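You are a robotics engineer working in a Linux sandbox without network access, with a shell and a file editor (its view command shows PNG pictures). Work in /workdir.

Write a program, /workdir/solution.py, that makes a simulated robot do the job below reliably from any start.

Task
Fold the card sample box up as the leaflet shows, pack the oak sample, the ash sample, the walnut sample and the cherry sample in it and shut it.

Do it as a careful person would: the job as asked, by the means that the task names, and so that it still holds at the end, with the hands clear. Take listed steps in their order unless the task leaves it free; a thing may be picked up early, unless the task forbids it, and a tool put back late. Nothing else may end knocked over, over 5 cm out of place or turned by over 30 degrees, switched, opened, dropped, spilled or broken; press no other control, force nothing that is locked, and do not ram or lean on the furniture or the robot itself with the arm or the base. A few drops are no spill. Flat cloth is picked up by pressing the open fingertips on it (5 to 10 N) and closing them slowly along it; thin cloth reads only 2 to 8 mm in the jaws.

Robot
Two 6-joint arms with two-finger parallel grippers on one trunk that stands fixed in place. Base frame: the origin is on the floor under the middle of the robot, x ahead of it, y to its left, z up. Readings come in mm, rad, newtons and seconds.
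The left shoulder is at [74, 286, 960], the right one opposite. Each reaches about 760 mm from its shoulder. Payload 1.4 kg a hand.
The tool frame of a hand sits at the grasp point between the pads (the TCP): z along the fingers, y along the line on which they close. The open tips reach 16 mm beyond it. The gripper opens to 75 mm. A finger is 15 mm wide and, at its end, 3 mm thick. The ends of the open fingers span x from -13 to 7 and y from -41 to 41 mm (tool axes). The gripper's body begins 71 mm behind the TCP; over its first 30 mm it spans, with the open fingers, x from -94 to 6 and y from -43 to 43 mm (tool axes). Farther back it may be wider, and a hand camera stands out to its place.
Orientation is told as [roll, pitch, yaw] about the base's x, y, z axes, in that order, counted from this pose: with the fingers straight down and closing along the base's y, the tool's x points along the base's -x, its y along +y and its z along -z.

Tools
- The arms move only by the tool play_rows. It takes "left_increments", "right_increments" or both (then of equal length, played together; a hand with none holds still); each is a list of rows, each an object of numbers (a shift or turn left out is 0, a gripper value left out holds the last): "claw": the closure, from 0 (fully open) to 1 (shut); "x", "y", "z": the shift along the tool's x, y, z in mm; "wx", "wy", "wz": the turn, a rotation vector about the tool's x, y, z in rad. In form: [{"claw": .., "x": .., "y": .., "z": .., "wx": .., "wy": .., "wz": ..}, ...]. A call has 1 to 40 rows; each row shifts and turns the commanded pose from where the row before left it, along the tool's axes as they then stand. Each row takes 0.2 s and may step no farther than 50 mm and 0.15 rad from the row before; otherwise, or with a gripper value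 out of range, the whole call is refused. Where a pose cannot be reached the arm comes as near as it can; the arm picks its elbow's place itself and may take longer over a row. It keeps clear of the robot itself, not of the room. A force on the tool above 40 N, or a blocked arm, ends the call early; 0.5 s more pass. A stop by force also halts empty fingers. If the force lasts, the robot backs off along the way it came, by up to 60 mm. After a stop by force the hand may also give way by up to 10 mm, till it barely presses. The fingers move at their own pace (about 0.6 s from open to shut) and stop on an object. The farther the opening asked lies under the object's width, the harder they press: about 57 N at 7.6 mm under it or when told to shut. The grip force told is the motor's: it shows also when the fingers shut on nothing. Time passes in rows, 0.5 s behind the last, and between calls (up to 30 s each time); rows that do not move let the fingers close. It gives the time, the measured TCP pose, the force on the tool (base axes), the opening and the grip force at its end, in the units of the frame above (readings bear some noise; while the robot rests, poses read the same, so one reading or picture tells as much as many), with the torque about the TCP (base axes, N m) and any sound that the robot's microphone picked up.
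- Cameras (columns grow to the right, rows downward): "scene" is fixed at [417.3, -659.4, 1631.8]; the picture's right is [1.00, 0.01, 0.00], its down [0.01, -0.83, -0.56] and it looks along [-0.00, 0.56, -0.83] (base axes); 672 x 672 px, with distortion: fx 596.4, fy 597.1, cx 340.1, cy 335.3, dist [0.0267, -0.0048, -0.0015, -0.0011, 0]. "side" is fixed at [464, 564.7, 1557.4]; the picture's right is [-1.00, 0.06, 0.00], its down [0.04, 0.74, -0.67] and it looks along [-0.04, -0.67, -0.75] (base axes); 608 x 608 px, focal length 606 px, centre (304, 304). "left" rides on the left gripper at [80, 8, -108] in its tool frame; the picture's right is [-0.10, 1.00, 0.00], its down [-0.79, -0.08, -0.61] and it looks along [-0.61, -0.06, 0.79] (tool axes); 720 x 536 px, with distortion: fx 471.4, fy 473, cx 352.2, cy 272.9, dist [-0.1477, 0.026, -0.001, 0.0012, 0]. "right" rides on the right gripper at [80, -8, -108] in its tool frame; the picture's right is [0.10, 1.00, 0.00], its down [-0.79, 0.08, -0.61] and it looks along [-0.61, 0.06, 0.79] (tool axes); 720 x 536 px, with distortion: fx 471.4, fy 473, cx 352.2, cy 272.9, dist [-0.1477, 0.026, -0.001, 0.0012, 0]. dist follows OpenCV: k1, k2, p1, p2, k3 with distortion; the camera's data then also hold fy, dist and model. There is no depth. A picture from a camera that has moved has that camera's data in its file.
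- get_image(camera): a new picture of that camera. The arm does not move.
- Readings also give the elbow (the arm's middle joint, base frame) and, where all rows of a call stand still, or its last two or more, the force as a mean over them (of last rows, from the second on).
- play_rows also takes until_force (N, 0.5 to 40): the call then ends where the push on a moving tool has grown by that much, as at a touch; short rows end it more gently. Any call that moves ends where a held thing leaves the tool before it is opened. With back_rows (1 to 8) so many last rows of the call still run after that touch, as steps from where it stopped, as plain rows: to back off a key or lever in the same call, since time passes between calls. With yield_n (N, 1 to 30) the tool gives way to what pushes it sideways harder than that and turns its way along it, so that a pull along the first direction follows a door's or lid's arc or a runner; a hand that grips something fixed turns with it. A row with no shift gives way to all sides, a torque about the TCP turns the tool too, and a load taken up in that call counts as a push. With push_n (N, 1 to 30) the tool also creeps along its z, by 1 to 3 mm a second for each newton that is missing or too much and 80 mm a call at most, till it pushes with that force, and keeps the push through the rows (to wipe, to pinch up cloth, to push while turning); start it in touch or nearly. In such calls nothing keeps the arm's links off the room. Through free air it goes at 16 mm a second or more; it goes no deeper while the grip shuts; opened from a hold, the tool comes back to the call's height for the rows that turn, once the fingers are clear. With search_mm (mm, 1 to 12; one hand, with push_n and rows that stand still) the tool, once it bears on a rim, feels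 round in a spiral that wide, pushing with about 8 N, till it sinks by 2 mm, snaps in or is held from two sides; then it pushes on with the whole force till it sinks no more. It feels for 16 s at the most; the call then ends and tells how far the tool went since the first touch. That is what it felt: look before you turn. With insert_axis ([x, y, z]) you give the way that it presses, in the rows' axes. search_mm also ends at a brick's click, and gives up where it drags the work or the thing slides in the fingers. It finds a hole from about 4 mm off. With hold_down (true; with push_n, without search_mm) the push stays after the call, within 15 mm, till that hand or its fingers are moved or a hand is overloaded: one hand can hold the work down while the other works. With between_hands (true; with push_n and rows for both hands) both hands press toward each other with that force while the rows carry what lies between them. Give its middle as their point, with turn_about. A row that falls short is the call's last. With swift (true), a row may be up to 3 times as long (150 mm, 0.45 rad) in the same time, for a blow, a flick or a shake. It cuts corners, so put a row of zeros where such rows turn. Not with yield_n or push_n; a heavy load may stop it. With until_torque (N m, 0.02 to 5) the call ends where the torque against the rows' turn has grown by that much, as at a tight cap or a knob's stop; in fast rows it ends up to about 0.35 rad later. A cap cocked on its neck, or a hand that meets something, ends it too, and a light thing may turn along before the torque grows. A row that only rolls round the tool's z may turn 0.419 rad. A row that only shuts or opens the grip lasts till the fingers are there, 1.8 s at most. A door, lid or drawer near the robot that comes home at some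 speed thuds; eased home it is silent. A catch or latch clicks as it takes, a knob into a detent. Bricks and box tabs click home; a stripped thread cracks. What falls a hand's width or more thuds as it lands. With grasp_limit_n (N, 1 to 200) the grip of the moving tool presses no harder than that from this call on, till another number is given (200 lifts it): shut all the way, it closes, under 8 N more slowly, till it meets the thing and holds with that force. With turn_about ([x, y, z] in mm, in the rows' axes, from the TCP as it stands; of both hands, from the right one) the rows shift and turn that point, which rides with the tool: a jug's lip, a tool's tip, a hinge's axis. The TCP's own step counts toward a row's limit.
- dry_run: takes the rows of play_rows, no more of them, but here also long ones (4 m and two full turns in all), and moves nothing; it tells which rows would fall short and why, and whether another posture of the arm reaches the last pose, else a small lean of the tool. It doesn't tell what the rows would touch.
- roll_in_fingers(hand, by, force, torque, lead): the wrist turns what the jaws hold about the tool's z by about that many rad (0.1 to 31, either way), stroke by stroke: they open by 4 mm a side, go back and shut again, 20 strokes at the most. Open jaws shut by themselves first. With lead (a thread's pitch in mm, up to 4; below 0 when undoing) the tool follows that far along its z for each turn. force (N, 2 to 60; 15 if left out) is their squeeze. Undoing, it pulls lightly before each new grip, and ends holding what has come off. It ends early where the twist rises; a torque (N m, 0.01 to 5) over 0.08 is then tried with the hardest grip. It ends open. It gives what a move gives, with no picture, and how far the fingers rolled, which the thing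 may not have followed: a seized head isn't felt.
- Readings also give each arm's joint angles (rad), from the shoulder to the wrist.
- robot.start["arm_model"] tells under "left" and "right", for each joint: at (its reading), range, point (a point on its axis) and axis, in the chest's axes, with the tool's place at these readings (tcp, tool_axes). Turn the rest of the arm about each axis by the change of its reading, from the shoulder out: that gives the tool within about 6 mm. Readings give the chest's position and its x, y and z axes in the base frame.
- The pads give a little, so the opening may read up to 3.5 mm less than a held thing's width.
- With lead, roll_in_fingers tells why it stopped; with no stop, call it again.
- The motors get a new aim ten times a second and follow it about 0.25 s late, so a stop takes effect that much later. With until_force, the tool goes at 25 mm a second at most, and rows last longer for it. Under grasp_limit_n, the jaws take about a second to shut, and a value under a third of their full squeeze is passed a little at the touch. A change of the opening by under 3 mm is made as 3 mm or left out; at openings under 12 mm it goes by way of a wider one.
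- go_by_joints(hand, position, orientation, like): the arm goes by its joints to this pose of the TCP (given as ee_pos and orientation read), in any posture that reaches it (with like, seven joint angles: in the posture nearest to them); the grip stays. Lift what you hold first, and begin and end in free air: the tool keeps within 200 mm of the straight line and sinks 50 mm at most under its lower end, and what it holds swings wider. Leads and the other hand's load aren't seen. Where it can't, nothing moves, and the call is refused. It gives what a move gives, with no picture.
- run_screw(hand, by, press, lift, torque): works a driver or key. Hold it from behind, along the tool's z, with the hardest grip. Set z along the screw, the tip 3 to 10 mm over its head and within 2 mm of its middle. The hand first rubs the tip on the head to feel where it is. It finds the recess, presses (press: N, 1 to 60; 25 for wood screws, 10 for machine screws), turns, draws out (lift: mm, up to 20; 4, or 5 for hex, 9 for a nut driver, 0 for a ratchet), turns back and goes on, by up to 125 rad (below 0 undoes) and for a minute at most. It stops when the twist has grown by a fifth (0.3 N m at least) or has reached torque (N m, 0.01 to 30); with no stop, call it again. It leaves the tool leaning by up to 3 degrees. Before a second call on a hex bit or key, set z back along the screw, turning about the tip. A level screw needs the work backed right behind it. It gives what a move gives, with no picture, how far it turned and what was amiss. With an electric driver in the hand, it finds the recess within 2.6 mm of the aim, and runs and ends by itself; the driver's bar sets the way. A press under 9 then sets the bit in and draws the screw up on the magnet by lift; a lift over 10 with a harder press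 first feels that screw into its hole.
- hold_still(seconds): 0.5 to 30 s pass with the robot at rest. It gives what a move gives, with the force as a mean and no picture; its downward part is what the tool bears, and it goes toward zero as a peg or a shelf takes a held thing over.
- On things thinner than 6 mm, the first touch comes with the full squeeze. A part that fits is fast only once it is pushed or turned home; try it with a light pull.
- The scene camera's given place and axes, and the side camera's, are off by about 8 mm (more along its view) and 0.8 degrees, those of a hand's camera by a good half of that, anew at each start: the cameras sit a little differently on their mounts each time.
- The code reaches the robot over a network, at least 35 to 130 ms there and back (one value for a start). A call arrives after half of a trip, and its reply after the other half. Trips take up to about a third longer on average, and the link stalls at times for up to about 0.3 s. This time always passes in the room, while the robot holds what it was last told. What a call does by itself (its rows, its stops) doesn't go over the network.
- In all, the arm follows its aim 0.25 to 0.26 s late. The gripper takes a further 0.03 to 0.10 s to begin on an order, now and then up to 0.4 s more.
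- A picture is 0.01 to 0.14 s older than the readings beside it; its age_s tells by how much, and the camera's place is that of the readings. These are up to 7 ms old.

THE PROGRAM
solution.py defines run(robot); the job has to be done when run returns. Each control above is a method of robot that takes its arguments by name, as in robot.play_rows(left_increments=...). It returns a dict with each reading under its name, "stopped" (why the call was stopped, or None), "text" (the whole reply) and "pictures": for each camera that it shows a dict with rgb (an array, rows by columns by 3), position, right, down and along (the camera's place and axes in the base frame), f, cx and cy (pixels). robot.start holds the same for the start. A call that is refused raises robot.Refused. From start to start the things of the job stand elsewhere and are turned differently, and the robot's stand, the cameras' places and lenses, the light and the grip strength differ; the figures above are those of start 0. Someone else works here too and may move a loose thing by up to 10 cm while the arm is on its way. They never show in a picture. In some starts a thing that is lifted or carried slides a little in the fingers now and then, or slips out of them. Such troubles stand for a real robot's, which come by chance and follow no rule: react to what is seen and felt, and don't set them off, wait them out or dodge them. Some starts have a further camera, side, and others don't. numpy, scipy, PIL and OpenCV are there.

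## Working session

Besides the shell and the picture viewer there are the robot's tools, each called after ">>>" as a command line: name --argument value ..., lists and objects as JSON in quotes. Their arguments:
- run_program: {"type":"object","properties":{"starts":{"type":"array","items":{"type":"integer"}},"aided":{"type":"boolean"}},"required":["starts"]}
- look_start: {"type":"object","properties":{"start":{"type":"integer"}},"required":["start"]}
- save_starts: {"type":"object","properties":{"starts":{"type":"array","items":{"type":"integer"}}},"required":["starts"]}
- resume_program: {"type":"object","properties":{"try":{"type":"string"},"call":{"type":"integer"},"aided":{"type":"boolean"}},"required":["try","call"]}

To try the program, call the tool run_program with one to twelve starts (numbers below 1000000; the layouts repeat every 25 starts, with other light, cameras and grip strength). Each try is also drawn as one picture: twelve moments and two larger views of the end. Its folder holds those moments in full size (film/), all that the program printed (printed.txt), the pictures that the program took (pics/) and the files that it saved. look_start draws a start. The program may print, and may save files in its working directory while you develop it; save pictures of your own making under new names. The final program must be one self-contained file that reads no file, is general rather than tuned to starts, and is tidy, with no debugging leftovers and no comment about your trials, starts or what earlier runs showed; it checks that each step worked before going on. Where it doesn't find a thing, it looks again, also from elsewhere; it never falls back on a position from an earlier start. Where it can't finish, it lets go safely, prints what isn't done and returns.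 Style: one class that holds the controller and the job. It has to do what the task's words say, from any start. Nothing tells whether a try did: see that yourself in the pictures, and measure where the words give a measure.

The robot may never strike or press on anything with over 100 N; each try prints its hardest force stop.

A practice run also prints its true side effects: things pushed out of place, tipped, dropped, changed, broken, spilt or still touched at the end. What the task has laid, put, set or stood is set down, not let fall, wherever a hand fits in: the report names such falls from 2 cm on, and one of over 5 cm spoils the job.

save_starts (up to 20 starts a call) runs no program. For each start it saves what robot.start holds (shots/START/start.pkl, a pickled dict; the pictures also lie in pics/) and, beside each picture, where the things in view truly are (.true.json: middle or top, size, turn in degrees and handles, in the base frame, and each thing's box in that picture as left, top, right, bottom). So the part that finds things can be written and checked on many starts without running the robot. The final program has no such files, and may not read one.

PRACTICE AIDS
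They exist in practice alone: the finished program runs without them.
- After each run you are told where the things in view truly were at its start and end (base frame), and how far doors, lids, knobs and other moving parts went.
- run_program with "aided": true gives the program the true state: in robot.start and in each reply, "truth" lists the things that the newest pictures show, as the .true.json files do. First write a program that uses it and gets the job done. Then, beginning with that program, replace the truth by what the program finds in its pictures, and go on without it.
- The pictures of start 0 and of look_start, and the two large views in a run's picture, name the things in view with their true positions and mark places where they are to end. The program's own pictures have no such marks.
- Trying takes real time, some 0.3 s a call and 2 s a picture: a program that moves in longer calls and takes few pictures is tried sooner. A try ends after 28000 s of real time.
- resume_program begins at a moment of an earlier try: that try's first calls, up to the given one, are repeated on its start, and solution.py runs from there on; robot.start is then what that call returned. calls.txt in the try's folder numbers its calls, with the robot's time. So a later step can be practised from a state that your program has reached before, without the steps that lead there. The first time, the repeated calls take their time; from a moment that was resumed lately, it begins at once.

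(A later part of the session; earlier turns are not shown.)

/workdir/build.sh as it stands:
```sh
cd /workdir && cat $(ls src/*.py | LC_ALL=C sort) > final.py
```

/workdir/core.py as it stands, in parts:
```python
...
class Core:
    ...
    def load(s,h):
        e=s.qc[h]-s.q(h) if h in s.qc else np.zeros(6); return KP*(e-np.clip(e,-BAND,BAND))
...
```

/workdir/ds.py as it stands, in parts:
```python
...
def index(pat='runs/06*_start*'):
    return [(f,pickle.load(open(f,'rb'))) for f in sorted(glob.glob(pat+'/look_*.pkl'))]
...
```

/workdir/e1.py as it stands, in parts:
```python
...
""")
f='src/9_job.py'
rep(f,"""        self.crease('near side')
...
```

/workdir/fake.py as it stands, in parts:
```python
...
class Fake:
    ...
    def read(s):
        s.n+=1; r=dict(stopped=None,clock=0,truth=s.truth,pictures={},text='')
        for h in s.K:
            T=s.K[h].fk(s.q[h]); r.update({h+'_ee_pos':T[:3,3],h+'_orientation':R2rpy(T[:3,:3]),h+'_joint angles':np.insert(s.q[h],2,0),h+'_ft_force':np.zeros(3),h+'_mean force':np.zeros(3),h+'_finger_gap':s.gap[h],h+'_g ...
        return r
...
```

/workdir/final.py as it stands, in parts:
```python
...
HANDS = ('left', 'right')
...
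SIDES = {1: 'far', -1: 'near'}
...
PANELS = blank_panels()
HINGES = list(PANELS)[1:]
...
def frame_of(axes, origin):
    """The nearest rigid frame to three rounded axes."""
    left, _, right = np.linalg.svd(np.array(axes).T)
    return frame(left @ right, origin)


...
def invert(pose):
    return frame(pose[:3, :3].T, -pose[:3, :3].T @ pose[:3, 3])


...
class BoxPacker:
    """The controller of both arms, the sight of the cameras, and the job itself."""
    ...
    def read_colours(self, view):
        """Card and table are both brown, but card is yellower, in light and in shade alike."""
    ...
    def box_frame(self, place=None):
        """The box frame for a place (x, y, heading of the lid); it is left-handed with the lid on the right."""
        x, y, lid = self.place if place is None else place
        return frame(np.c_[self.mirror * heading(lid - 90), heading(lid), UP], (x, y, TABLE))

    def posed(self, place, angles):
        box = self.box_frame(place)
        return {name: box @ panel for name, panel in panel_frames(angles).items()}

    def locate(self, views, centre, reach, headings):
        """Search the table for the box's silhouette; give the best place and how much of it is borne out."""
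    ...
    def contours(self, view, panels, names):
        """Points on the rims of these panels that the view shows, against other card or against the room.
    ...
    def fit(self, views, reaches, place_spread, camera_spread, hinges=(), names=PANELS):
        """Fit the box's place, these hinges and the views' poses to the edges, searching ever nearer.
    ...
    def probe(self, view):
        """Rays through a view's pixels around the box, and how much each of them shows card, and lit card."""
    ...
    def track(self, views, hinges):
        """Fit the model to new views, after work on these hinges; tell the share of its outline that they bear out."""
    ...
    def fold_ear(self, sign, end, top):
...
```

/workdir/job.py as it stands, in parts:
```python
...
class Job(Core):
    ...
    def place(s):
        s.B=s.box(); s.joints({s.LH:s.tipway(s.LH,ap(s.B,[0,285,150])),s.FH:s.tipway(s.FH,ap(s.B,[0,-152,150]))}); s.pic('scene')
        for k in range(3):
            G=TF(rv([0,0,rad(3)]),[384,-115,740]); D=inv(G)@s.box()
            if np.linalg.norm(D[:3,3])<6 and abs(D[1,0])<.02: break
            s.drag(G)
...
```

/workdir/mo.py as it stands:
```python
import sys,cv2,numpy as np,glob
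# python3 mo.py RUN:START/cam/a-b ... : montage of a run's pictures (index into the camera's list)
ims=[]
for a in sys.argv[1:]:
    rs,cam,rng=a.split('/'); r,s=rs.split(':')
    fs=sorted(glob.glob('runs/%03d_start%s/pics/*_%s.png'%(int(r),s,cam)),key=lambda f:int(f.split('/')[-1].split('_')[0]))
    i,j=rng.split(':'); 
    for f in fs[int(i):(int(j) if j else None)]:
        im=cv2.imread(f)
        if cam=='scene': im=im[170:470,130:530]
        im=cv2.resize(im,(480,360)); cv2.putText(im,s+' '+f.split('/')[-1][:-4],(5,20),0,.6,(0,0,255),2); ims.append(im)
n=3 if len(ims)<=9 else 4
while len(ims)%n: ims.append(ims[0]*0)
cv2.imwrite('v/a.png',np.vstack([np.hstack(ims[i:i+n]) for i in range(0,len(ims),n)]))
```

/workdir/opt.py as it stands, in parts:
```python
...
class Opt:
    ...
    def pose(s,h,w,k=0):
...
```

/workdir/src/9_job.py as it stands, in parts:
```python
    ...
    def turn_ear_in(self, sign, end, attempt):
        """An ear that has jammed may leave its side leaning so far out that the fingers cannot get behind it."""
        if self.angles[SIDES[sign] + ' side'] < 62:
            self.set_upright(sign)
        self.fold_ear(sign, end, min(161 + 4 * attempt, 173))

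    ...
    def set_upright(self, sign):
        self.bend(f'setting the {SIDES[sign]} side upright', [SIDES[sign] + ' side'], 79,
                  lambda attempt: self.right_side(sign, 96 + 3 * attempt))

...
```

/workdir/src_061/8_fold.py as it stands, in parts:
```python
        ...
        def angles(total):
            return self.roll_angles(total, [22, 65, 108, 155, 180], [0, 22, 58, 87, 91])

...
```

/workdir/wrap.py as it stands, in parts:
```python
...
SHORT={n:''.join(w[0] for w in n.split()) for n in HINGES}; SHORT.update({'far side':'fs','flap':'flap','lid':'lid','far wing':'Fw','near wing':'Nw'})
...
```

>>> run_program --starts '[841,801,803,808,811,817]'

```text
start 841: the program ran to its end; ended at 2428 s after 1425 calls; force stops 0; side effects: none; picture: runs/104_start841/film.png
truly, at the start (base frame, mm): card sample box middle [461.0, -120.0, 741.0], turned 138.0 degrees; oak sample middle [391.0, -466.0, 748.0], turned 53.0 degrees; card sample box inside top [460.0, -121.0, 743.0], turned 138.0 degrees; ash sample middle [557.0, -433.0, 748.0], turned -152.0 degrees; walnut sample middle [355.0, 116.0, 748.0], turned 178.0 degrees; cherry sample middle [472.0, 186.0, 748.0], turned -127.0 degrees; card sample box right side middle [375.0, -42.0, 741.0], turned to 0.0 degrees (shut 90.0, open 0.0); card sample box right back ear middle [308.0, -116.0, 741.0], turned to 0.0 degrees (shut 90.0, open 0.0); card sample box right front ear middle [444.0, 34.0, 741.0], turned to -0.0 degrees (shut 90.0, open 0.0); card sample box right lid wing middle [249.0, -196.0, 741.0], turned to 0.0 degrees (shut 90.0, open 0.0); card sample box back wall middle [393.0, -194.0, 741.0], turned to -0.0 degrees (shut 90.0, open 0.0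); card sample box lid flap middle [267.0, -332.0, 741.0], turned to 0.0 degrees (shut 90.0, open 0.0); card sample box front wall middle [529.0, -45.0, 741.0], turned to -0.0 degrees (shut 90.0, open 0.0); card sample box lid middle [329.0, -265.0, 741.0], turned to -0.0 degrees (shut 90.0, open 0.0); card sample box wall top middle [547.0, -25.0, 741.0], turned to -0.0 degrees (shut 90.0, open 0.0); card sample box inner wall middle [565.0, -5.0, 741.0], turned to 0.0 degrees (shut 90.0, open 0.0)
truly, at the end (base frame, mm): card sample box middle [398.0, 103.0, 741.0], turned 174.0 degrees; card sample box wall top middle [406.0, 176.0, 790.0], turned to 89.0 degrees (shut 90.0, open 0.0); card sample box front wall middle [406.0, 179.0, 766.0], turned to 89.4 degrees (shut 90.0, open 0.0); card sample box inner wall middle [405.0, 172.0, 766.0], turned to 90.1 degrees (shut 90.0, open 0.0); card sample box lid flap middle [405.0, 168.0, 763.0], turned to 84.6 degrees (shut 90.0, open 0.0); card sample box lid middle [397.0, 96.0, 786.0], turned to 95.1 degrees (shut 90.0, open 0.0); card sample box right side middle [307.0, 113.0, 766.0], turned to 89.7 degrees (shut 90.0, open 0.0); card sample box right lid wing middle [312.0, 108.0, 768.0], turned to 95.4 degrees (shut 90.0, open 0.0); card sample box back wall middle [389.0, 26.0, 766.0], turned to 87.6 degrees (shut 90.0, open 0.0); card sample box left lid wing middle [482.0, 89.0, 768.0], turned to 96.2 degrees (shut 90.0, open 0.0); card sample box left side middle [489.0, 93.0, 766.0], turned to 89.7 degrees (shut 90.0, open 0.0); sample box leaflet middle [799.0, -122.0, 873.0], turned -90.0 degrees
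truly, parts that move: card sample box right side turns from 90 (shut) to 0 (open) degrees: 0 at the start, 0 to 147.7 on the way, 89.7 at the end; card sample box right back ear turns from 90 (shut) to 0 (open) degrees: 0 at the start, -30.5 to 158.4 on the way, 89.5 at the end; card sample box right front ear turns from 90 (shut) to 0 (open) degrees: -0 at the start, -30.6 to 161.4 on the way, 89.6 at the end; card sample box right lid wing turns from 90 (shut) to 0 (open) degrees: 0 at the start, 0 to 169.7 on the way, 95.4 at the end; card sample box back wall turns from 90 (shut) to 0 (open) degrees: -0 at the start, -0.1 to 90.5 on the way, 87.6 at the end; card sample box lid flap turns from 90 (shut) to 0 (open) degrees: 0 at the start, 0 to 108.7 on the way, 84.6 at the end; card sample box front wall turns from 90 (shut) to 0 (open) degrees: -0 at the start, -0.1 to 90.6 on the way, 89.4 at the end; card sample box lid turns from 90 (shut) to 0 (open) degrees: -0 at the start, -2.7 to 95.1 on the way, 95.1 at the end
The box is folded, packed and shut.

start 801: the program ran to its end; ended at 2238 s after 1327 calls; force stops 0; side effects: none; picture: runs/104_start801/film.png
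truly, at the start (base frame, mm): card sample box middle [467.0, 1.0, 741.0], turned -1.0 degrees; oak sample middle [578.0, -382.0, 748.0], turned 118.0 degrees; card sample box inside top [467.0, 3.0, 743.0], turned -1.0 degrees; ash sample middle [425.0, -283.0, 748.0], turned -22.0 degrees; walnut sample middle [309.0, 160.0, 748.0], turned -68.0 degrees; cherry sample middle [510.0, 429.0, 748.0], turned 1.0 degrees; card sample box left back ear middle [352.0, 102.0, 741.0], turned to 0.0 degrees (shut 90.0, open 0.0); card sample box left lid wing middle [363.0, 201.0, 741.0], turned to 0.0 degrees (shut 90.0, open 0.0); card sample box left side middle [351.0, 2.0, 741.0], turned to 0.0 degrees (shut 90.0, open 0.0); card sample box back wall middle [467.0, 102.0, 741.0], turned to -0.0 degrees (shut 90.0, open 0.0); card sample box lid middle [468.0, 197.0, 741.0], turned to 0.0 degrees (shut 90.0, open 0.0); card sample box lid flap middle [469.0, 288.0, 741.0], turned to 0.0 degrees (shut 90.0, open 0.0); card sample box left front ear middle [350.0, -101.0, 741.0], turned to -0.0 degrees (shut 90.0, open 0.0); card sample box right lid wing middle [574.0, 199.0, 741.0], turned to 0.0 degrees (shut 90.0, open 0.0); card sample box front wall middle [466.0, -100.0, 741.0], turned to -0.0 degrees (shut 90.0, open 0.0); card sample box right back ear middle [583.0, 100.0, 741.0], turned to 0.0 degrees (shut 90.0, open 0.0)
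truly, at the end (base frame, mm): card sample box middle [396.0, -112.0, 741.0], turned 5.0 degrees; card sample box wall top middle [402.0, -185.0, 790.0], turned to 89.7 degrees (shut 90.0, open 0.0); card sample box front wall middle [402.0, -188.0, 766.0], turned to 89.4 degrees (shut 90.0, open 0.0); card sample box inner wall middle [402.0, -181.0, 766.0], turned to 89.5 degrees (shut 90.0, open 0.0); card sample box lid middle [396.0, -105.0, 786.0], turned to 95.1 degrees (shut 90.0, open 0.0); card sample box left side middle [305.0, -119.0, 766.0], turned to 89.7 degrees (shut 90.0, open 0.0); card sample box left lid wing middle [310.0, -114.0, 768.0], turned to 94.3 degrees (shut 90.0, open 0.0); card sample box back wall middle [390.0, -34.0, 766.0], turned to 87.6 degrees (shut 90.0, open 0.0); card sample box right lid wing middle [481.0, -100.0, 768.0], turned to 95.5 degrees (shut 90.0, open 0.0); card sample box right side middle [488.0, -104.0, 766.0], turned to 89.7 degrees (shut 90.0, open 0.0); sample box leaflet middle [772.0, 116.0, 873.0], turned -88.0 degrees
truly, parts that move: card sample box left back ear turns from 90 (shut) to 0 (open) degrees: 0 at the start, -23.5 to 157.3 on the way, 89.5 at the end; card sample box left lid wing turns from 90 (shut) to 0 (open) degrees: 0 at the start, 0 to 168.6 on the way, 94.3 at the end; card sample box left side turns from 90 (shut) to 0 (open) degrees: 0 at the start, 0 to 145 on the way, 89.7 at the end; card sample box back wall turns from 90 (shut) to 0 (open) degrees: -0 at the start, -0 to 90.5 on the way, 87.6 at the end; card sample box lid turns from 90 (shut) to 0 (open) degrees: 0 at the start, -2.6 to 95.1 on the way, 95.1 at the end; card sample box lid flap turns from 90 (shut)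 to 0 (open) degrees: 0 at the start, 0 to 110.3 on the way, 84.6 at the end; card sample box left front ear turns from 90 (shut) to 0 (open) degrees: -0 at the start, -23.5 to 161 on the way, 89.6 at the end; card sample box right lid wing turns from 90 (shut) to 0 (open) degrees: 0 at the start, 0 to 172 on the way, 95.5 at the end
The box is folded, packed and shut.

start 803: the program ran to its end; ended at 2229 s after 1325 calls; force stops 0; side effects: none; picture: runs/104_start803/film.png
truly, at the start (base frame, mm): card sample box middle [392.0, -55.0, 741.0], turned 15.0 degrees; oak sample middle [589.0, -384.0, 748.0], turned 150.0 degrees; card sample box inside top [392.0, -53.0, 743.0], turned 15.0 degrees; ash sample middle [473.0, -299.0, 748.0], turned 1.0 degrees; walnut sample middle [297.0, 332.0, 748.0], turned -18.0 degrees; cherry sample middle [521.0, 434.0, 748.0], turned 94.0 degrees; card sample box lid middle [343.0, 135.0, 741.0], turned to -0.0 degrees (shut 90.0, open 0.0); card sample box left lid wing middle [240.0, 111.0, 741.0], turned to 0.0 degrees (shut 90.0, open 0.0); card sample box back wall middle [367.0, 43.0, 741.0], turned to -0.0 degrees (shut 90.0, open 0.0); card sample box left back ear middle [255.0, 13.0, 741.0], turned to 0.0 degrees (shut 90.0, open 0.0); card sample box lid flap middle [320.0, 223.0, 741.0], turned to 0.0 degrees (shut 90.0, open 0.0); card sample box right lid wing middle [444.0, 165.0, 741.0], turned to 0.0 degrees (shut 90.0, open 0.0); card sample box right back ear middle [479.0, 72.0, 741.0], turned to 0.0 degrees (shut 90.0, open 0.0); card sample box left side middle [281.0, -84.0, 741.0], turned to 0.0 degrees (shut 90.0, open 0.0); card sample box right side middle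 [504.0, -25.0, 741.0], turned to 0.0 degrees (shut 90.0, open 0.0); card sample box front wall middle [418.0, -152.0, 741.0], turned to -0.0 degrees (shut 90.0, open 0.0)
truly, at the end (base frame, mm): card sample box middle [391.0, -109.0, 741.0], turned 4.0 degrees; card sample box wall top middle [397.0, -182.0, 790.0], turned to 88.0 degrees (shut 90.0, open 0.0); card sample box front wall middle [397.0, -186.0, 766.0], turned to 89.4 degrees (shut 90.0, open 0.0); card sample box inner wall middle [397.0, -178.0, 766.0], turned to 91.2 degrees (shut 90.0, open 0.0); card sample box lid flap middle [396.0, -174.0, 763.0], turned to 84.6 degrees (shut 90.0, open 0.0); card sample box lid middle [391.0, -102.0, 786.0], turned to 95.1 degrees (shut 90.0, open 0.0); card sample box left side middle [300.0, -116.0, 766.0], turned to 89.7 degrees (shut 90.0, open 0.0); card sample box left lid wing middle [306.0, -111.0, 768.0], turned to 95.3 degrees (shut 90.0, open 0.0); card sample box right lid wing middle [476.0, -97.0, 768.0], turned to 94.7 degrees (shut 90.0, open 0.0); card sample box right side middle [482.0, -102.0, 766.0], turned to 89.7 degrees (shut 90.0, open 0.0); card sample box back wall middle [385.0, -32.0, 766.0], turned to 87.6 degrees (shut 90.0, open 0.0); sample box leaflet middle [798.0, -160.0, 873.0], turned -93.0 degrees
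truly, parts that move: card sample box lid turns from 90 (shut) to 0 (open) degrees: -0 at the start, -2.6 to 95.1 on the way, 95.1 at the end; card sample box left lid wing turns from 90 (shut) to 0 (open) degrees: 0 at the start, 0 to 169.4 on the way, 95.3 at the end; card sample box back wall turns from 90 (shut) to 0 (open) degrees: -0 at the start, -0.1 to 90.5 on the way, 87.6 at the end; card sample box left back ear turns from 90 (shut) to 0 (open) degrees: 0 at the start, -26.4 to 156.6 on the way, 89.5 at the end; card sample box lid flap turns from 90 (shut) to 0 (open) degrees: 0 at the start, 0 to 106.1 on the way, 84.6 at the end; card sample box right lid wing turns from 90 (shut) to 0 (open) degrees: 0 at the start, 0 to 167.6 on the way, 94.7 at the end; card sample box right back ear turns from 90 (shut) to 0 (open) degrees: 0 at the start, -17.8 to 160.1 on the way, 89.5 at the end; card sample box left side turns from 90 (shut) to 0 (open) degrees: 0 at the start, 0 to 146.1 on the way, 89.7 at the end
The box is folded, packed and shut.

start 808: the program ran to its end; ended at 2159 s after 1353 calls; force stops 0; side effects: none; picture: runs/104_start808/film.png
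truly, at the start (base frame, mm): card sample box middle [514.0, 74.0, 741.0], turned 151.0 degrees; oak sample middle [516.0, -287.0, 748.0], turned -34.0 degrees; card sample box inside top [513.0, 72.0, 743.0], turned 151.0 degrees; ash sample middle [433.0, -335.0, 748.0], turned -87.0 degrees; walnut sample middle [417.0, 335.0, 748.0], turned -153.0 degrees; cherry sample middle [633.0, 371.0, 748.0], turned 82.0 degrees; card sample box right lid wing middle [326.0, -51.0, 741.0], turned to 0.0 degrees (shut 90.0, open 0.0); card sample box lid middle [420.0, -98.0, 741.0], turned to 0.0 degrees (shut 90.0, open 0.0); card sample box lid flap middle [376.0, -178.0, 741.0], turned to 0.0 degrees (shut 90.0, open 0.0); card sample box right back ear middle [365.0, 41.0, 741.0], turned to 0.0 degrees (shut 90.0, open 0.0); card sample box right side middle [413.0, 129.0, 741.0], turned to 0.0 degrees (shut 90.0, open 0.0); card sample box back wall middle [466.0, -15.0, 741.0], turned to -0.0 degrees (shut 90.0, open 0.0); card sample box right front ear middle [462.0, 219.0, 741.0], turned to -0.0 degrees (shut 90.0, open 0.0); card sample box left lid wing middle [511.0, -152.0, 741.0], turned to 0.0 degrees (shut 90.0, open 0.0); card sample box left back ear middle [567.0, -69.0, 741.0], turned to 0.0 degrees (shut 90.0, open 0.0); card sample box front wall middle [562.0, 162.0, 741.0], turned to -0.0 degrees (shut 90.0, open 0.0)
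truly, at the end (base frame, mm): card sample box middle [382.0, 104.0, 741.0], turned 174.0 degrees; card sample box wall top middle [390.0, 178.0, 790.0], turned to 87.4 degrees (shut 90.0, open 0.0); card sample box front wall middle [390.0, 181.0, 766.0], turned to 89.4 degrees (shut 90.0, open 0.0); card sample box inner wall middle [389.0, 174.0, 766.0], turned to 91.7 degrees (shut 90.0, open 0.0); card sample box lid middle [382.0, 97.0, 786.0], turned to 95.1 degrees (shut 90.0, open 0.0); card sample box right side middle [291.0, 113.0, 766.0], turned to 89.7 degrees (shut 90.0, open 0.0); card sample box right lid wing middle [297.0, 108.0, 768.0], turned to 95.5 degrees (shut 90.0, open 0.0); card sample box back wall middle [375.0, 27.0, 766.0], turned to 87.6 degrees (shut 90.0, open 0.0); card sample box left lid wing middle [467.0, 91.0, 768.0], turned to 94.5 degrees (shut 90.0, open 0.0); card sample box left side middle [473.0, 95.0, 766.0], turned to 89.7 degrees (shut 90.0, open 0.0)
truly, parts that move: card sample box right lid wing turns from 90 (shut) to 0 (open) degrees: 0 at the start, 0 to 171.7 on the way, 95.5 at the end; card sample box lid turns from 90 (shut) to 0 (open) degrees: 0 at the start, -1.9 to 95.1 on the way, 95.1 at the end; card sample box lid flap turns from 90 (shut) to 0 (open) degrees: 0 at the start, 0 to 112.2 on the way, 84.6 at the end; card sample box right back ear turns from 90 (shut) to 0 (open) degrees: 0 at the start, -27.9 to 156.8 on the way, 89.5 at the end; card sample box right side turns from 90 (shut) to 0 (open) degrees: 0 at the start, 0 to 146.9 on the way, 89.7 at the end; card sample box back wall turns from 90 (shut) to 0 (open) degrees: -0 at the start, -0 to 90.5 on the way, 87.6 at the end;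 card sample box right front ear turns from 90 (shut) to 0 (open) degrees: -0 at the start, -27.9 to 162.1 on the way, 89.6 at the end; card sample box left lid wing turns from 90 (shut) to 0 (open) degrees: 0 at the start, 0 to 172 on the way, 94.5 at the end
The box is folded, packed and shut.

start 811: the program ran to its end; ended at 2364 s after 1412 calls; force stops 0; side effects: none; picture: runs/104_start811/film.png
truly, at the start (base frame, mm): card sample box middle [400.0, -243.0, 741.0], turned 44.0 degrees; oak sample middle [332.0, -466.0, 748.0], turned 78.0 degrees; card sample box inside top [399.0, -241.0, 743.0], turned 44.0 degrees; ash sample middle [571.0, -423.0, 748.0], turned -92.0 degrees; walnut sample middle [527.0, 228.0, 748.0], turned -2.0 degrees; cherry sample middle [548.0, 124.0, 748.0], turned 29.0 degrees; card sample box left side middle [317.0, -323.0, 741.0], turned to 0.0 degrees (shut 90.0, open 0.0); card sample box left front ear middle [388.0, -397.0, 741.0], turned to -0.0 degrees (shut 90.0, open 0.0); card sample box left back ear middle [247.0, -251.0, 741.0], turned to 0.0 degrees (shut 90.0, open 0.0); card sample box front wall middle [470.0, -315.0, 741.0], turned to -0.0 degrees (shut 90.0, open 0.0); card sample box back wall middle [330.0, -170.0, 741.0], turned to -0.0 degrees (shut 90.0, open 0.0); card sample box wall top middle [489.0, -335.0, 741.0], turned to -0.0 degrees (shut 90.0, open 0.0); card sample box inner wall middle [508.0, -354.0, 741.0], turned to -0.0 degrees (shut 90.0, open 0.0); card sample box left lid wing middle [186.0, -172.0, 741.0], turned to 0.0 degrees (shut 90.0, open 0.0); card sample box lid middle [264.0, -101.0, 741.0], turned to -0.0 degrees (shut 90.0, open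 0.0); card sample box right side middle [483.0, -162.0, 741.0], turned to -0.0 degrees (shut 90.0, open 0.0)
truly, at the end (base frame, mm): card sample box middle [386.0, -111.0, 741.0], turned 3.0 degrees; card sample box wall top middle [391.0, -184.0, 790.0], turned to 86.1 degrees (shut 90.0, open 0.0); card sample box front wall middle [391.0, -188.0, 766.0], turned to 89.4 degrees (shut 90.0, open 0.0); card sample box inner wall middle [391.0, -180.0, 766.0], turned to 93.1 degrees (shut 90.0, open 0.0); card sample box lid middle [386.0, -104.0, 786.0], turned to 95.1 degrees (shut 90.0, open 0.0); card sample box left side middle [295.0, -116.0, 766.0], turned to 89.7 degrees (shut 90.0, open 0.0); card sample box left lid wing middle [302.0, -111.0, 768.0], turned to 97.1 degrees (shut 90.0, open 0.0); card sample box right lid wing middle [471.0, -101.0, 768.0], turned to 95.9 degrees (shut 90.0, open 0.0); card sample box right side middle [478.0, -105.0, 766.0], turned to 89.7 degrees (shut 90.0, open 0.0); card sample box back wall middle [382.0, -33.0, 766.0], turned to 87.6 degrees (shut 90.0, open 0.0); card sample box right back ear middle [446.0, -34.0, 766.0], turned to 89.5 degrees (shut 90.0, open 0.0); sample box leaflet middle [758.0, -191.0, 873.0], turned -94.0 degrees
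truly, parts that move: card sample box left side turns from 90 (shut) to 0 (open) degrees: 0 at the start, 0 to 146.2 on the way, 89.7 at the end; card sample box left front ear turns from 90 (shut) to 0 (open) degrees: -0 at the start, -26.6 to 163.1 on the way, 89.6 at the end; card sample box left back ear turns from 90 (shut) to 0 (open) degrees: 0 at the start, -26.6 to 155.4 on the way, 89.4 at the end; card sample box front wall turns from 90 (shut) to 0 (open) degrees: -0 at the start, -0.1 to 90.6 on the way, 89.4 at the end; card sample box back wall turns from 90 (shut) to 0 (open) degrees: -0 at the start, -0 to 90.5 on the way, 87.6 at the end; card sample box wall top turns from 90 (shut) to 0 (open) degrees: -0 at the start, -0.6 to 89.9 on the way, 86.1 at the end; card sample box inner wall turns from 90 (shut) to 0 (open) degrees: -0 at the start, -0 to 127.3 on the way, 93.1 at the end; card sample box left lid wing turns from 90 (shut) to 0 (open) degrees: 0 at the start, 0 to 171 on the way, 97.1 at the end
The box is folded, packed and shut.

start 817: the program ran to its end; ended at 957 s after 580 calls; force stops 0; side effects: none; picture: runs/104_start817/film.png
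truly, at the start (base frame, mm): card sample box middle [445.0, -144.0, 741.0], turned 20.0 degrees; oak sample middle [361.0, -535.0, 748.0], turned -30.0 degrees; card sample box inside top [445.0, -143.0, 743.0], turned 20.0 degrees; ash sample middle [480.0, -516.0, 748.0], turned -2.0 degrees; walnut sample middle [485.0, 396.0, 748.0], turned -68.0 degrees; cherry sample middle [433.0, 237.0, 748.0], turned 118.0 degrees; card sample box left front ear middle [372.0, -280.0, 741.0], turned to -0.0 degrees (shut 90.0, open 0.0); card sample box left side middle [337.0, -184.0, 741.0], turned to 0.0 degrees (shut 90.0, open 0.0); card sample box left back ear middle [302.0, -90.0, 741.0], turned to 0.0 degrees (shut 90.0, open 0.0); card sample box front wall middle [480.0, -239.0, 741.0], turned to -0.0 degrees (shut 90.0, open 0.0); card sample box wall top middle [489.0, -265.0, 741.0], turned to -0.0 degrees (shut 90.0, open 0.0); card sample box inner wall middle [499.0, -290.0, 741.0], turned to 0.0 degrees (shut 90.0, open 0.0); card sample box back wall middle [410.0, -50.0, 741.0], turned to -0.0 degrees (shut 90.0, open 0.0); card sample box left lid wing middle [277.0, 6.0, 741.0], turned to 0.0 degrees (shut 90.0, open 0.0); card sample box right front ear middle [589.0, -201.0, 741.0], turned to -0.0 degrees (shut 90.0, open 0.0); card sample box right side middle [554.0, -105.0, 741.0], turned to 0.0 degrees (shut 90.0, open 0.0)
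truly, at the end (base frame, mm): card sample box middle [397.0, -115.0, 742.0], turned 4.0 degrees; oak sample middle [361.0, -535.0, 748.0], turned -30.0 degrees; card sample box inside top [397.0, -113.0, 743.0], turned 4.0 degrees; ash sample middle [480.0, -516.0, 748.0], turned -2.0 degrees; walnut sample middle [485.0, 396.0, 748.0], turned -68.0 degrees; cherry sample middle [390.0, 360.0, 748.0], turned 100.0 degrees; card sample box lid flap middle [379.0, 172.0, 741.0], turned to 0.0 degrees (shut 90.0, open 0.0); card sample box inner wall middle [406.0, -270.0, 742.0], turned to 0.0 degrees (shut 90.0, open 0.0); card sample box wall top middle [405.0, -243.0, 742.0], turned to -0.1 degrees (shut 90.0, open 0.0); card sample box left front ear middle [302.0, -223.0, 765.0], turned to -12.9 degrees (shut 90.0, open 0.0); card sample box front wall middle [403.0, -216.0, 742.0], turned to 0.5 degrees (shut 90.0, open 0.0); card sample box lid middle [385.0, 81.0, 741.0], turned to -0.0 degrees (shut 90.0, open 0.0); card sample box left lid wing middle [280.0, 78.0, 747.0], turned to 16.2 degrees (shut 90.0, open 0.0); card sample box right front ear middle [506.0, -211.0, 762.0], turned to -4.3 degrees (shut 90.0, open 0.0); card sample box right lid wing middle [490.0, 90.0, 742.0], turned to 0.2 degrees (shut 90.0, open 0.0); card sample box left side middle [302.0, -121.0, 765.0], turned to 83.1 degrees (shut 90.0, open 0.0)
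truly, parts that move: card sample box left front ear turns from 90 (shut) to 0 (open) degrees: -0 at the start, -31.6 to -0 on the way, -12.9 at the end; card sample box left side turns from 90 (shut) to 0 (open) degrees: 0 at the start, 0 to 147.9 on the way, 83.1 at the end; card sample box left back ear turns from 90 (shut) to 0 (open) degrees: 0 at the start, -31.5 to 0 on the way, -12.9 at the end; card sample box front wall turns from 90 (shut) to 0 (open) degrees: -0 at the start, -0 to 0.5 on the way, 0.5 at the end; card sample box wall top turns from 90 (shut) to 0 (open) degrees: -0 at the start, -0.1 to -0 on the way, -0.1 at the end; card sample box inner wall turns from 90 (shut) to 0 (open) degrees: 0 at the start, 0 to 0.1 on the way, 0 at the end; card sample box back wall turns from 90 (shut) to 0 (open) degrees: -0 at the start, -0.8 to 0.3 on the way, -0 at the end; card sample box left lid wing turns from 90 (shut) to 0 (open) degrees: 0 at the start, 0 to 41.5 on the way, 16.2 at the end
Not finished: gave up while folding the far back ear in (5 tries did not do it); this and the later steps are not done.
```

```bash
cd /workdir; grep get_image runs/104_start817/calls.txt | awk '{ if ($1-p>1) printf "%s ",$1; p=$1}'; echo; ls runs/104_start817/pics | grep -c side.png; python3 mo.py 104:817/right/-12:; grep -n "def turn_ear_in" -A8 final.py
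```

```text
5 9 12 14 16 18 20 22 25 27 29 31 33 35 39 43 47 52 54 73 102 108 111 113 115 117 119 121 123 125 127 130 132 134 136 138 140 142 144 146 150 154 158 182 205 227 253 277 299 319 360 401 434 467 503 539 575 
26
1697:    def turn_ear_in(self, sign, end, attempt):
1698-        """An ear that has jammed may leave its side leaning so far out that the fingers cannot get behind it."""
1699-        if self.angles[SIDES[sign] + ' side'] < 62:
1700-            self.set_upright(sign)
1701-        self.fold_ear(sign, end, min(161 + 4 * attempt, 173))
1702-
1703-    def stand_front_wall(self, _):
1704-        self.bring_home()
1705-        wall = self.angles['front wall']
```

View /workdir/v/a.png

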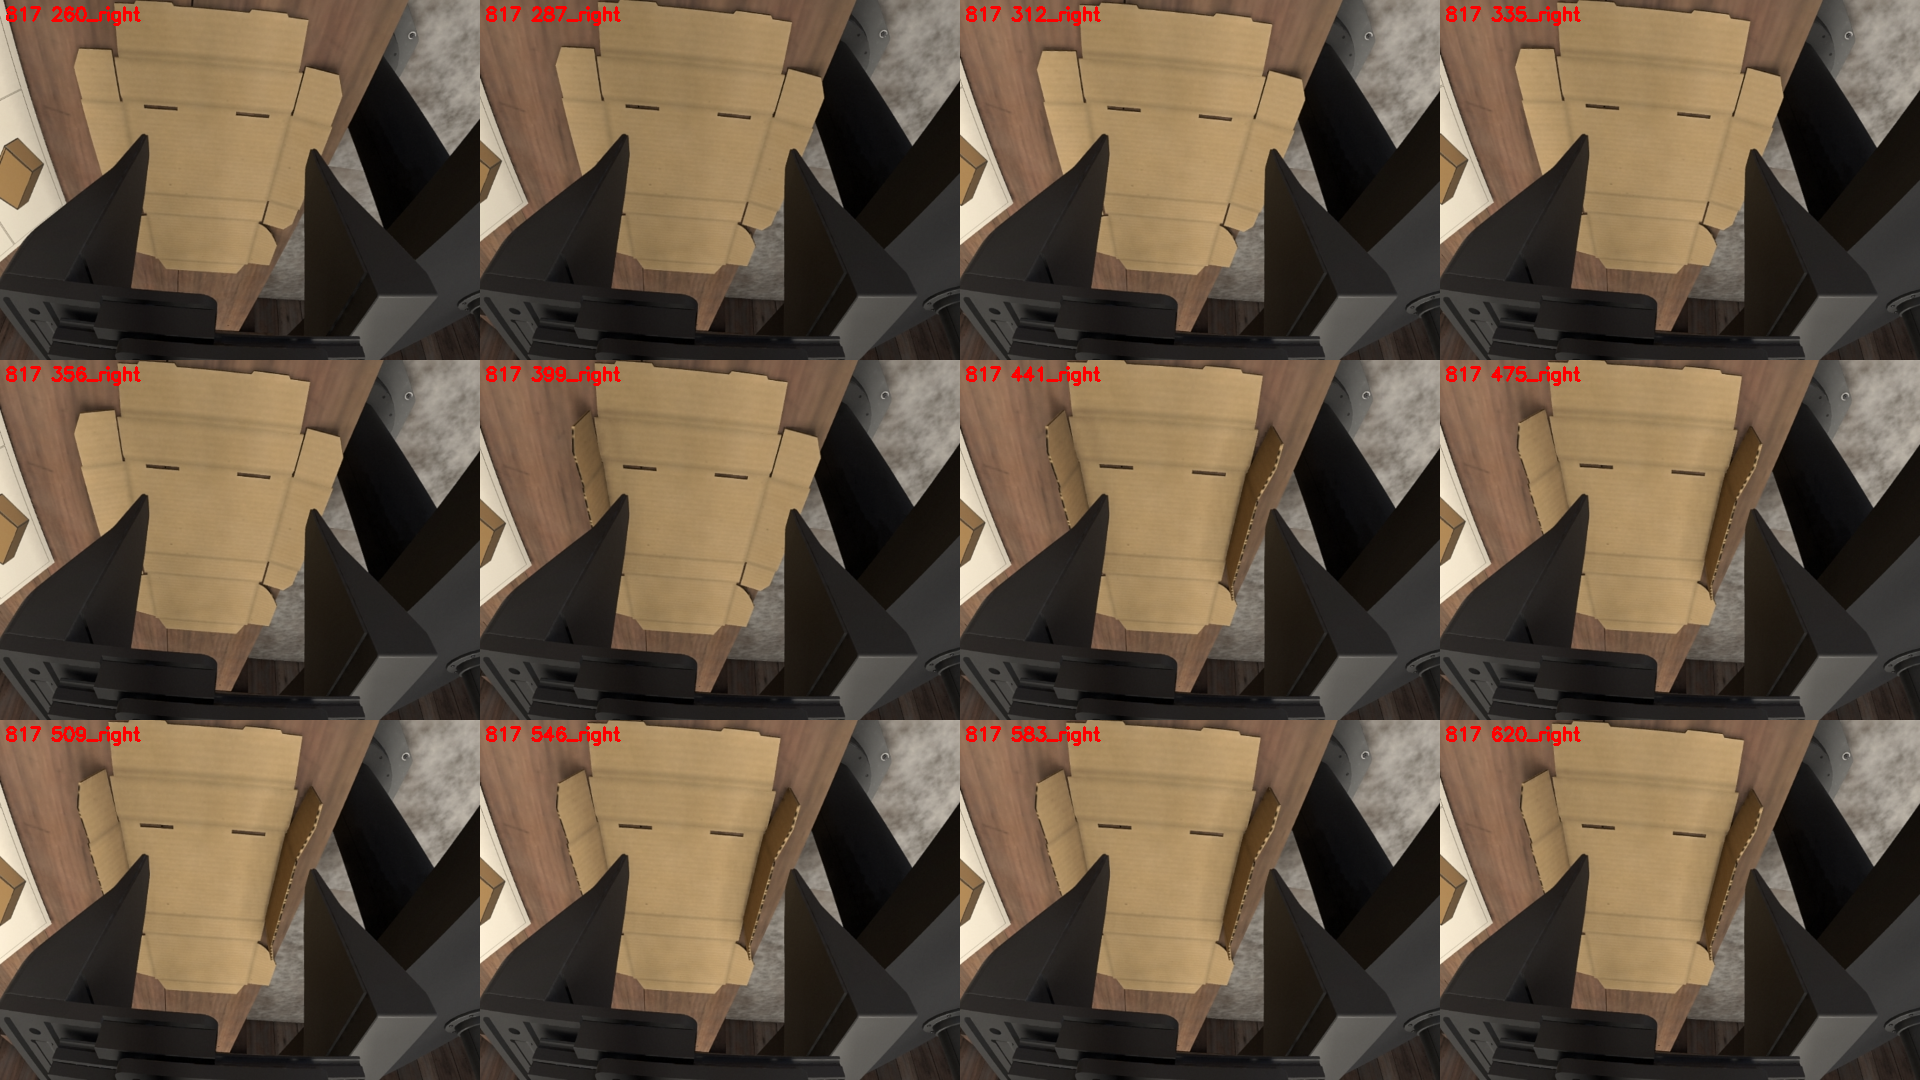

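```bash
cd /workdir; cat > r12.py <<'E'
import json,glob
from wrap import *
D='runs/104_start817/pics/'
s=BoxPacker.__new__(BoxPacker); s.table_colour={}; s.card_light={}; s.mirror=1; s.locked={}; s.packed=set(); s.samples={}
def V(n,c):
    f=f'{D}{n:03d}_{c}'; L=json.load(open(f+'.json')); L['rgb']=cv2.imread(f+'.png')[...,::-1].copy()
    v=SimpleNamespace(camera=c,lens=L); v.pose=v.told=frame_of([L['right'],L['down'],L['along']],L['position']); s.read_colours(v); return v
for c in HANDS:
    V(sorted(int(f.split('/')[-1][:-len(c)-5]) for f in glob.glob(f'{D}*_{c}.png'))[1],c)
s.angles=dict.fromkeys(HINGES,0.); s.angles.update({'near wing':16,'far side':15,'near side':15})
s.place=np.array([397,-115,4.]); vs=[V(355,'left'),V(356,'right')]
s.place,sc=s.locate(vs[1:],s.place[:2],(72,72),np.arange(0,360,3)); P=s.place.copy(); C={}; print(P,sc)
for v in vs:
    seems,_=s.locate([v],P[:2],(72,72),P[2]+np.arange(-9,10,3)); v.pose=s.box_frame()@invert(s.box_frame(seems))@v.pose
    print(s.fit([v],(30,20,12,8,5,3,2,2),[1e-3]*3,lambda _:[12]*3+[.04]*3,[n for n in HINGES if s.angles[n]])[0]); s.place=P.copy(); C[v.camera]=v.pose@invert(v.told); s.probe(v)
ims=[]
for n,h in ((398,'far side'),(440,'near side'),(474,'far back ear'),(508,'far back ear'),(545,'far back ear')):
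    vs=[V(n,'left'),V(n+1,'right')]
    for v in vs: v.pose=C[v.camera]@v.told
    r=s.track(vs,[h]); print(n,s.place,'%.2f'%r,' '.join('%s=%.0f'%(SHORT[k],a) for k,a in s.angles.items() if abs(a)>1))
    im=vs[0].lens['rgb'][...,::-1].copy(); im=cv2.resize(im,None,fx=2,fy=2); rim=s.contours(vs[0],s.posed(s.place,s.angles),PANELS)
    for p in rim.pixels: cv2.circle(im,(int(2*p[0]),int(2*p[1])),1,(0,255,0),-1)
    ims.append(im[330:930,400:1040])
cv2.imwrite('v/a.png',np.hstack(ims[1:4]))
E
python3 r12.py; grep -n "^EAR_LEANS" -A4 final.py; grep -n "def survey" -A32 final.py
```

```text
[ 393. -123.   90.] 0.7204687269530412
0.9102040816326531
0.8907563025210085
398 [ 392.7 -123.7   89.5] 0.94 fs=83 ffe=-4 fbe=5 ns=16 Nw=15
440 [ 394.6 -125.9   91.1] 0.95 fs=83 ffe=-4 fbe=4 ns=84 nfe=-13 nbe=-13 Nw=15
474 [ 394.8 -126.    91.1] 0.96 fs=67 ffe=-5 fbe=15 ns=83 nfe=-13 nbe=-13 Nw=15
508 [ 394.9 -125.9   91. ] 0.95 fs=67 ffe=-5 fbe=12 ns=83 nfe=-13 nbe=-13 Nw=15
545 [ 395.3 -125.4   90.9] 0.96 fs=67 ffe=-5 fbe=11 ns=83 nfe=-13 nbe=-13 Nw=15
84:EAR_LEANS = {'far back ear': (0.1, -0.13, 213), 'near back ear': (0, -0.27, 207),
85-             'far front ear': (0.05, 0.05, 150), 'near front ear': (0, 0.05, 125)}
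86-EAR_TWISTS = {'near back ear': 25}
87-
88-# Points to slide the box by, the best first, again for the front hand and for the other.
1027:    def survey(self):
1028-        """Find the blank and choose its first working place, with its near edges well on or well off the table."""
1029-        for hand in HANDS:
1030-            self.resync(hand)
1031-        self.find_blank()
1032-        self.mirror = 1 if sin(self.place[2]) > 0 else -1
1033-        self.rear, self.front = HANDS[::self.mirror]
1034-        self.home = self.bench = np.array([390.0, -115 * self.mirror, 93 * self.mirror])
1035-        self.sight_blank(6, 70)
1036-        edge = self.table_edge = self.find_table_edge()
1037-        self.home = np.r_[max(390, edge + 159) if edge < 264 else np.clip(390, edge + 116, edge + 122), self.bench[1:]]
1038-
1039-    def find_samples(self, woods):
1040-        """Search the whole table for these samples, from one lookout after the other."""
1041-        tiles = [(x, y) for x in (370, 620) for y in range(-560, 600, 224)]
1042-        for wood in woods:
1043-            self.samples.pop(wood, None)
1044-        for lookout in LOOKOUTS:
1045-            views = self.look_out(lookout) + [self.photo(hand) for hand in HANDS]
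1046-            for wood in (wood for wood in woods if wood not in self.samples):
1047-                score, place = max((self.spot(view, wood, tile) for view in views for tile in tiles),
1048-                                   key=lambda match: match[0])
1049-                if score > 0.77:
1050-                    self.samples[wood] = place
1051-            if all(wood in self.samples for wood in woods):
1052-                return
1053-        raise RuntimeError('a sample is nowhere to be seen')
1054-
1055-    # ------------------------------------------------------------------ handling the samples
1056-
1057-    @staticmethod
1058-    def grasp(place, turn, lean, height=0, gap=None, back=0):
1059-        """The jaws around a sample, the camera side `turn` from its label, the fingers leaning away from that."""
```

View /workdir/v/a.png

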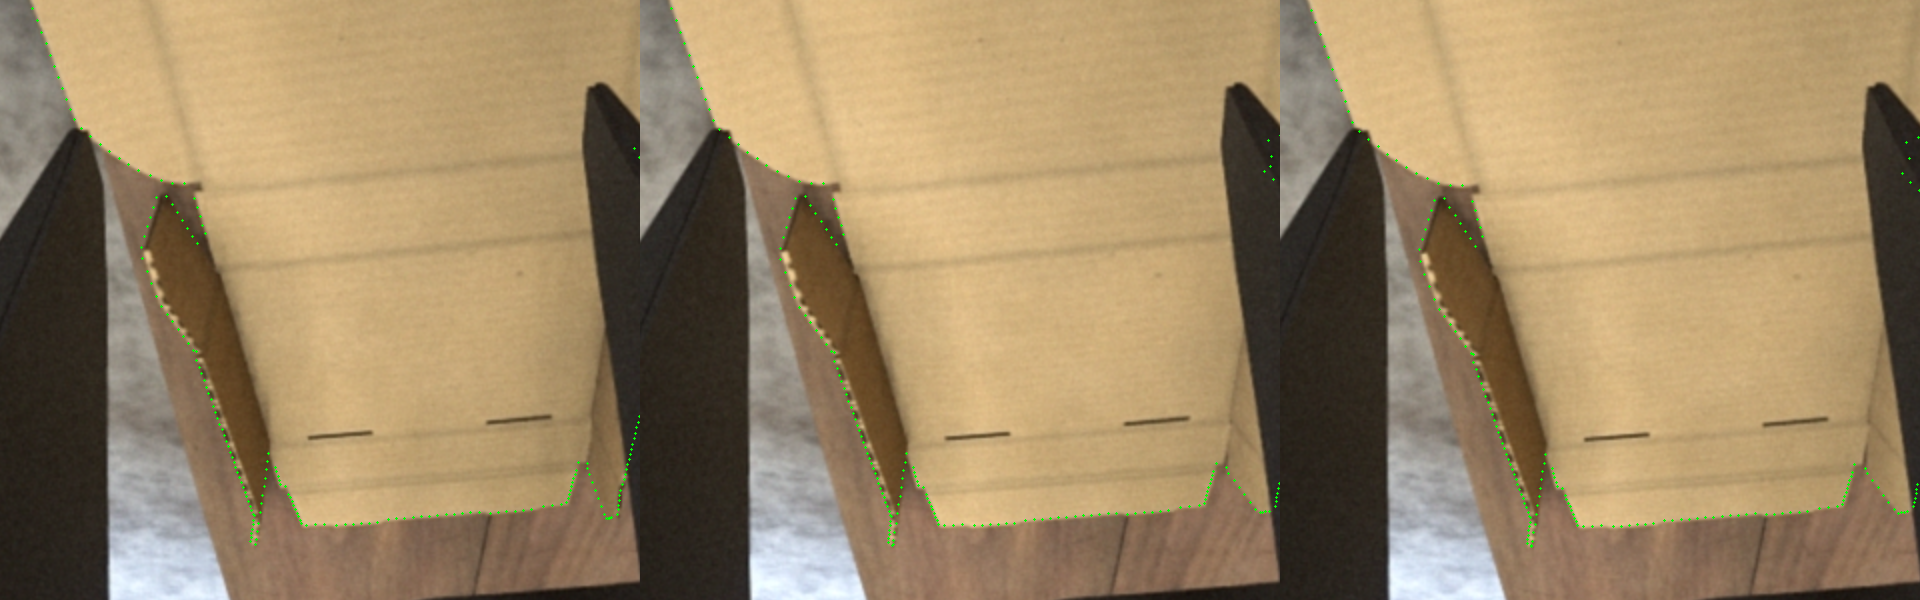

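```bash
cd /workdir; python3 - <<'E'
p='src/9_job.py'; s=open(p).read()
a=s[s.index('        """An ear that has jammed may leave'):s.index("        self.fold_ear(sign, end, min(161")]
b='''        """An unfolded ear may lean outward unseen, and a missed one tilts its side; each try reaches farther round."""
        side, ear = f'{SIDES[sign]} side', f'{SIDES[sign]} {end} ear'
        if self.angles[side] < (72 if attempt and self.angles[ear] < 25 else 62):
            self.set_upright(sign)
        if self.angles[ear] < 25:
            self.angles[ear] = min(self.angles[ear], -8 - 12 * min(attempt, 2))
'''
open(p,'w').write(s.replace(a,b))
E
sh build.sh; cp final.py final_105.py; cp final.py solution.py; diff final_104.py solution.py; awk 'length>120' solution.py | wc -l
python3 - <<'E'
from final import *
s=BoxPacker.__new__(BoxPacker)
for side,ear,att in ((83,4,0),(67,15,1),(70,70,1),(83,-13,0),(83,11,4)):
    L=[]; s.angles={'far side':side,'far back ear':ear}
    s.set_upright=lambda g:L.append('up'); s.fold_ear=lambda *a:L.append((a,s.angles['far back ear']))
    s.turn_ear_in(1,'back',att); print(L)
E
```

```text
1698,1699c1698,1700
<         """An ear that has jammed may leave its side leaning so far out that the fingers cannot get behind it."""
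<         if self.angles[SIDES[sign] + ' side'] < 62:
---
>         """An unfolded ear may lean outward unseen, and a missed one tilts its side; each try reaches farther round."""
>         side, ear = f'{SIDES[sign]} side', f'{SIDES[sign]} {end} ear'
>         if self.angles[side] < (72 if attempt and self.angles[ear] < 25 else 62):
1700a1702,1703
>         if self.angles[ear] < 25:
>             self.angles[ear] = min(self.angles[ear], -8 - 12 * min(attempt, 2))
0
[((1, 'back', 161), -8)]
['up', ((1, 'back', 165), -20)]
[((1, 'back', 165), 70)]
[((1, 'back', 161), -13)]
[((1, 'back', 173), -32)]
```

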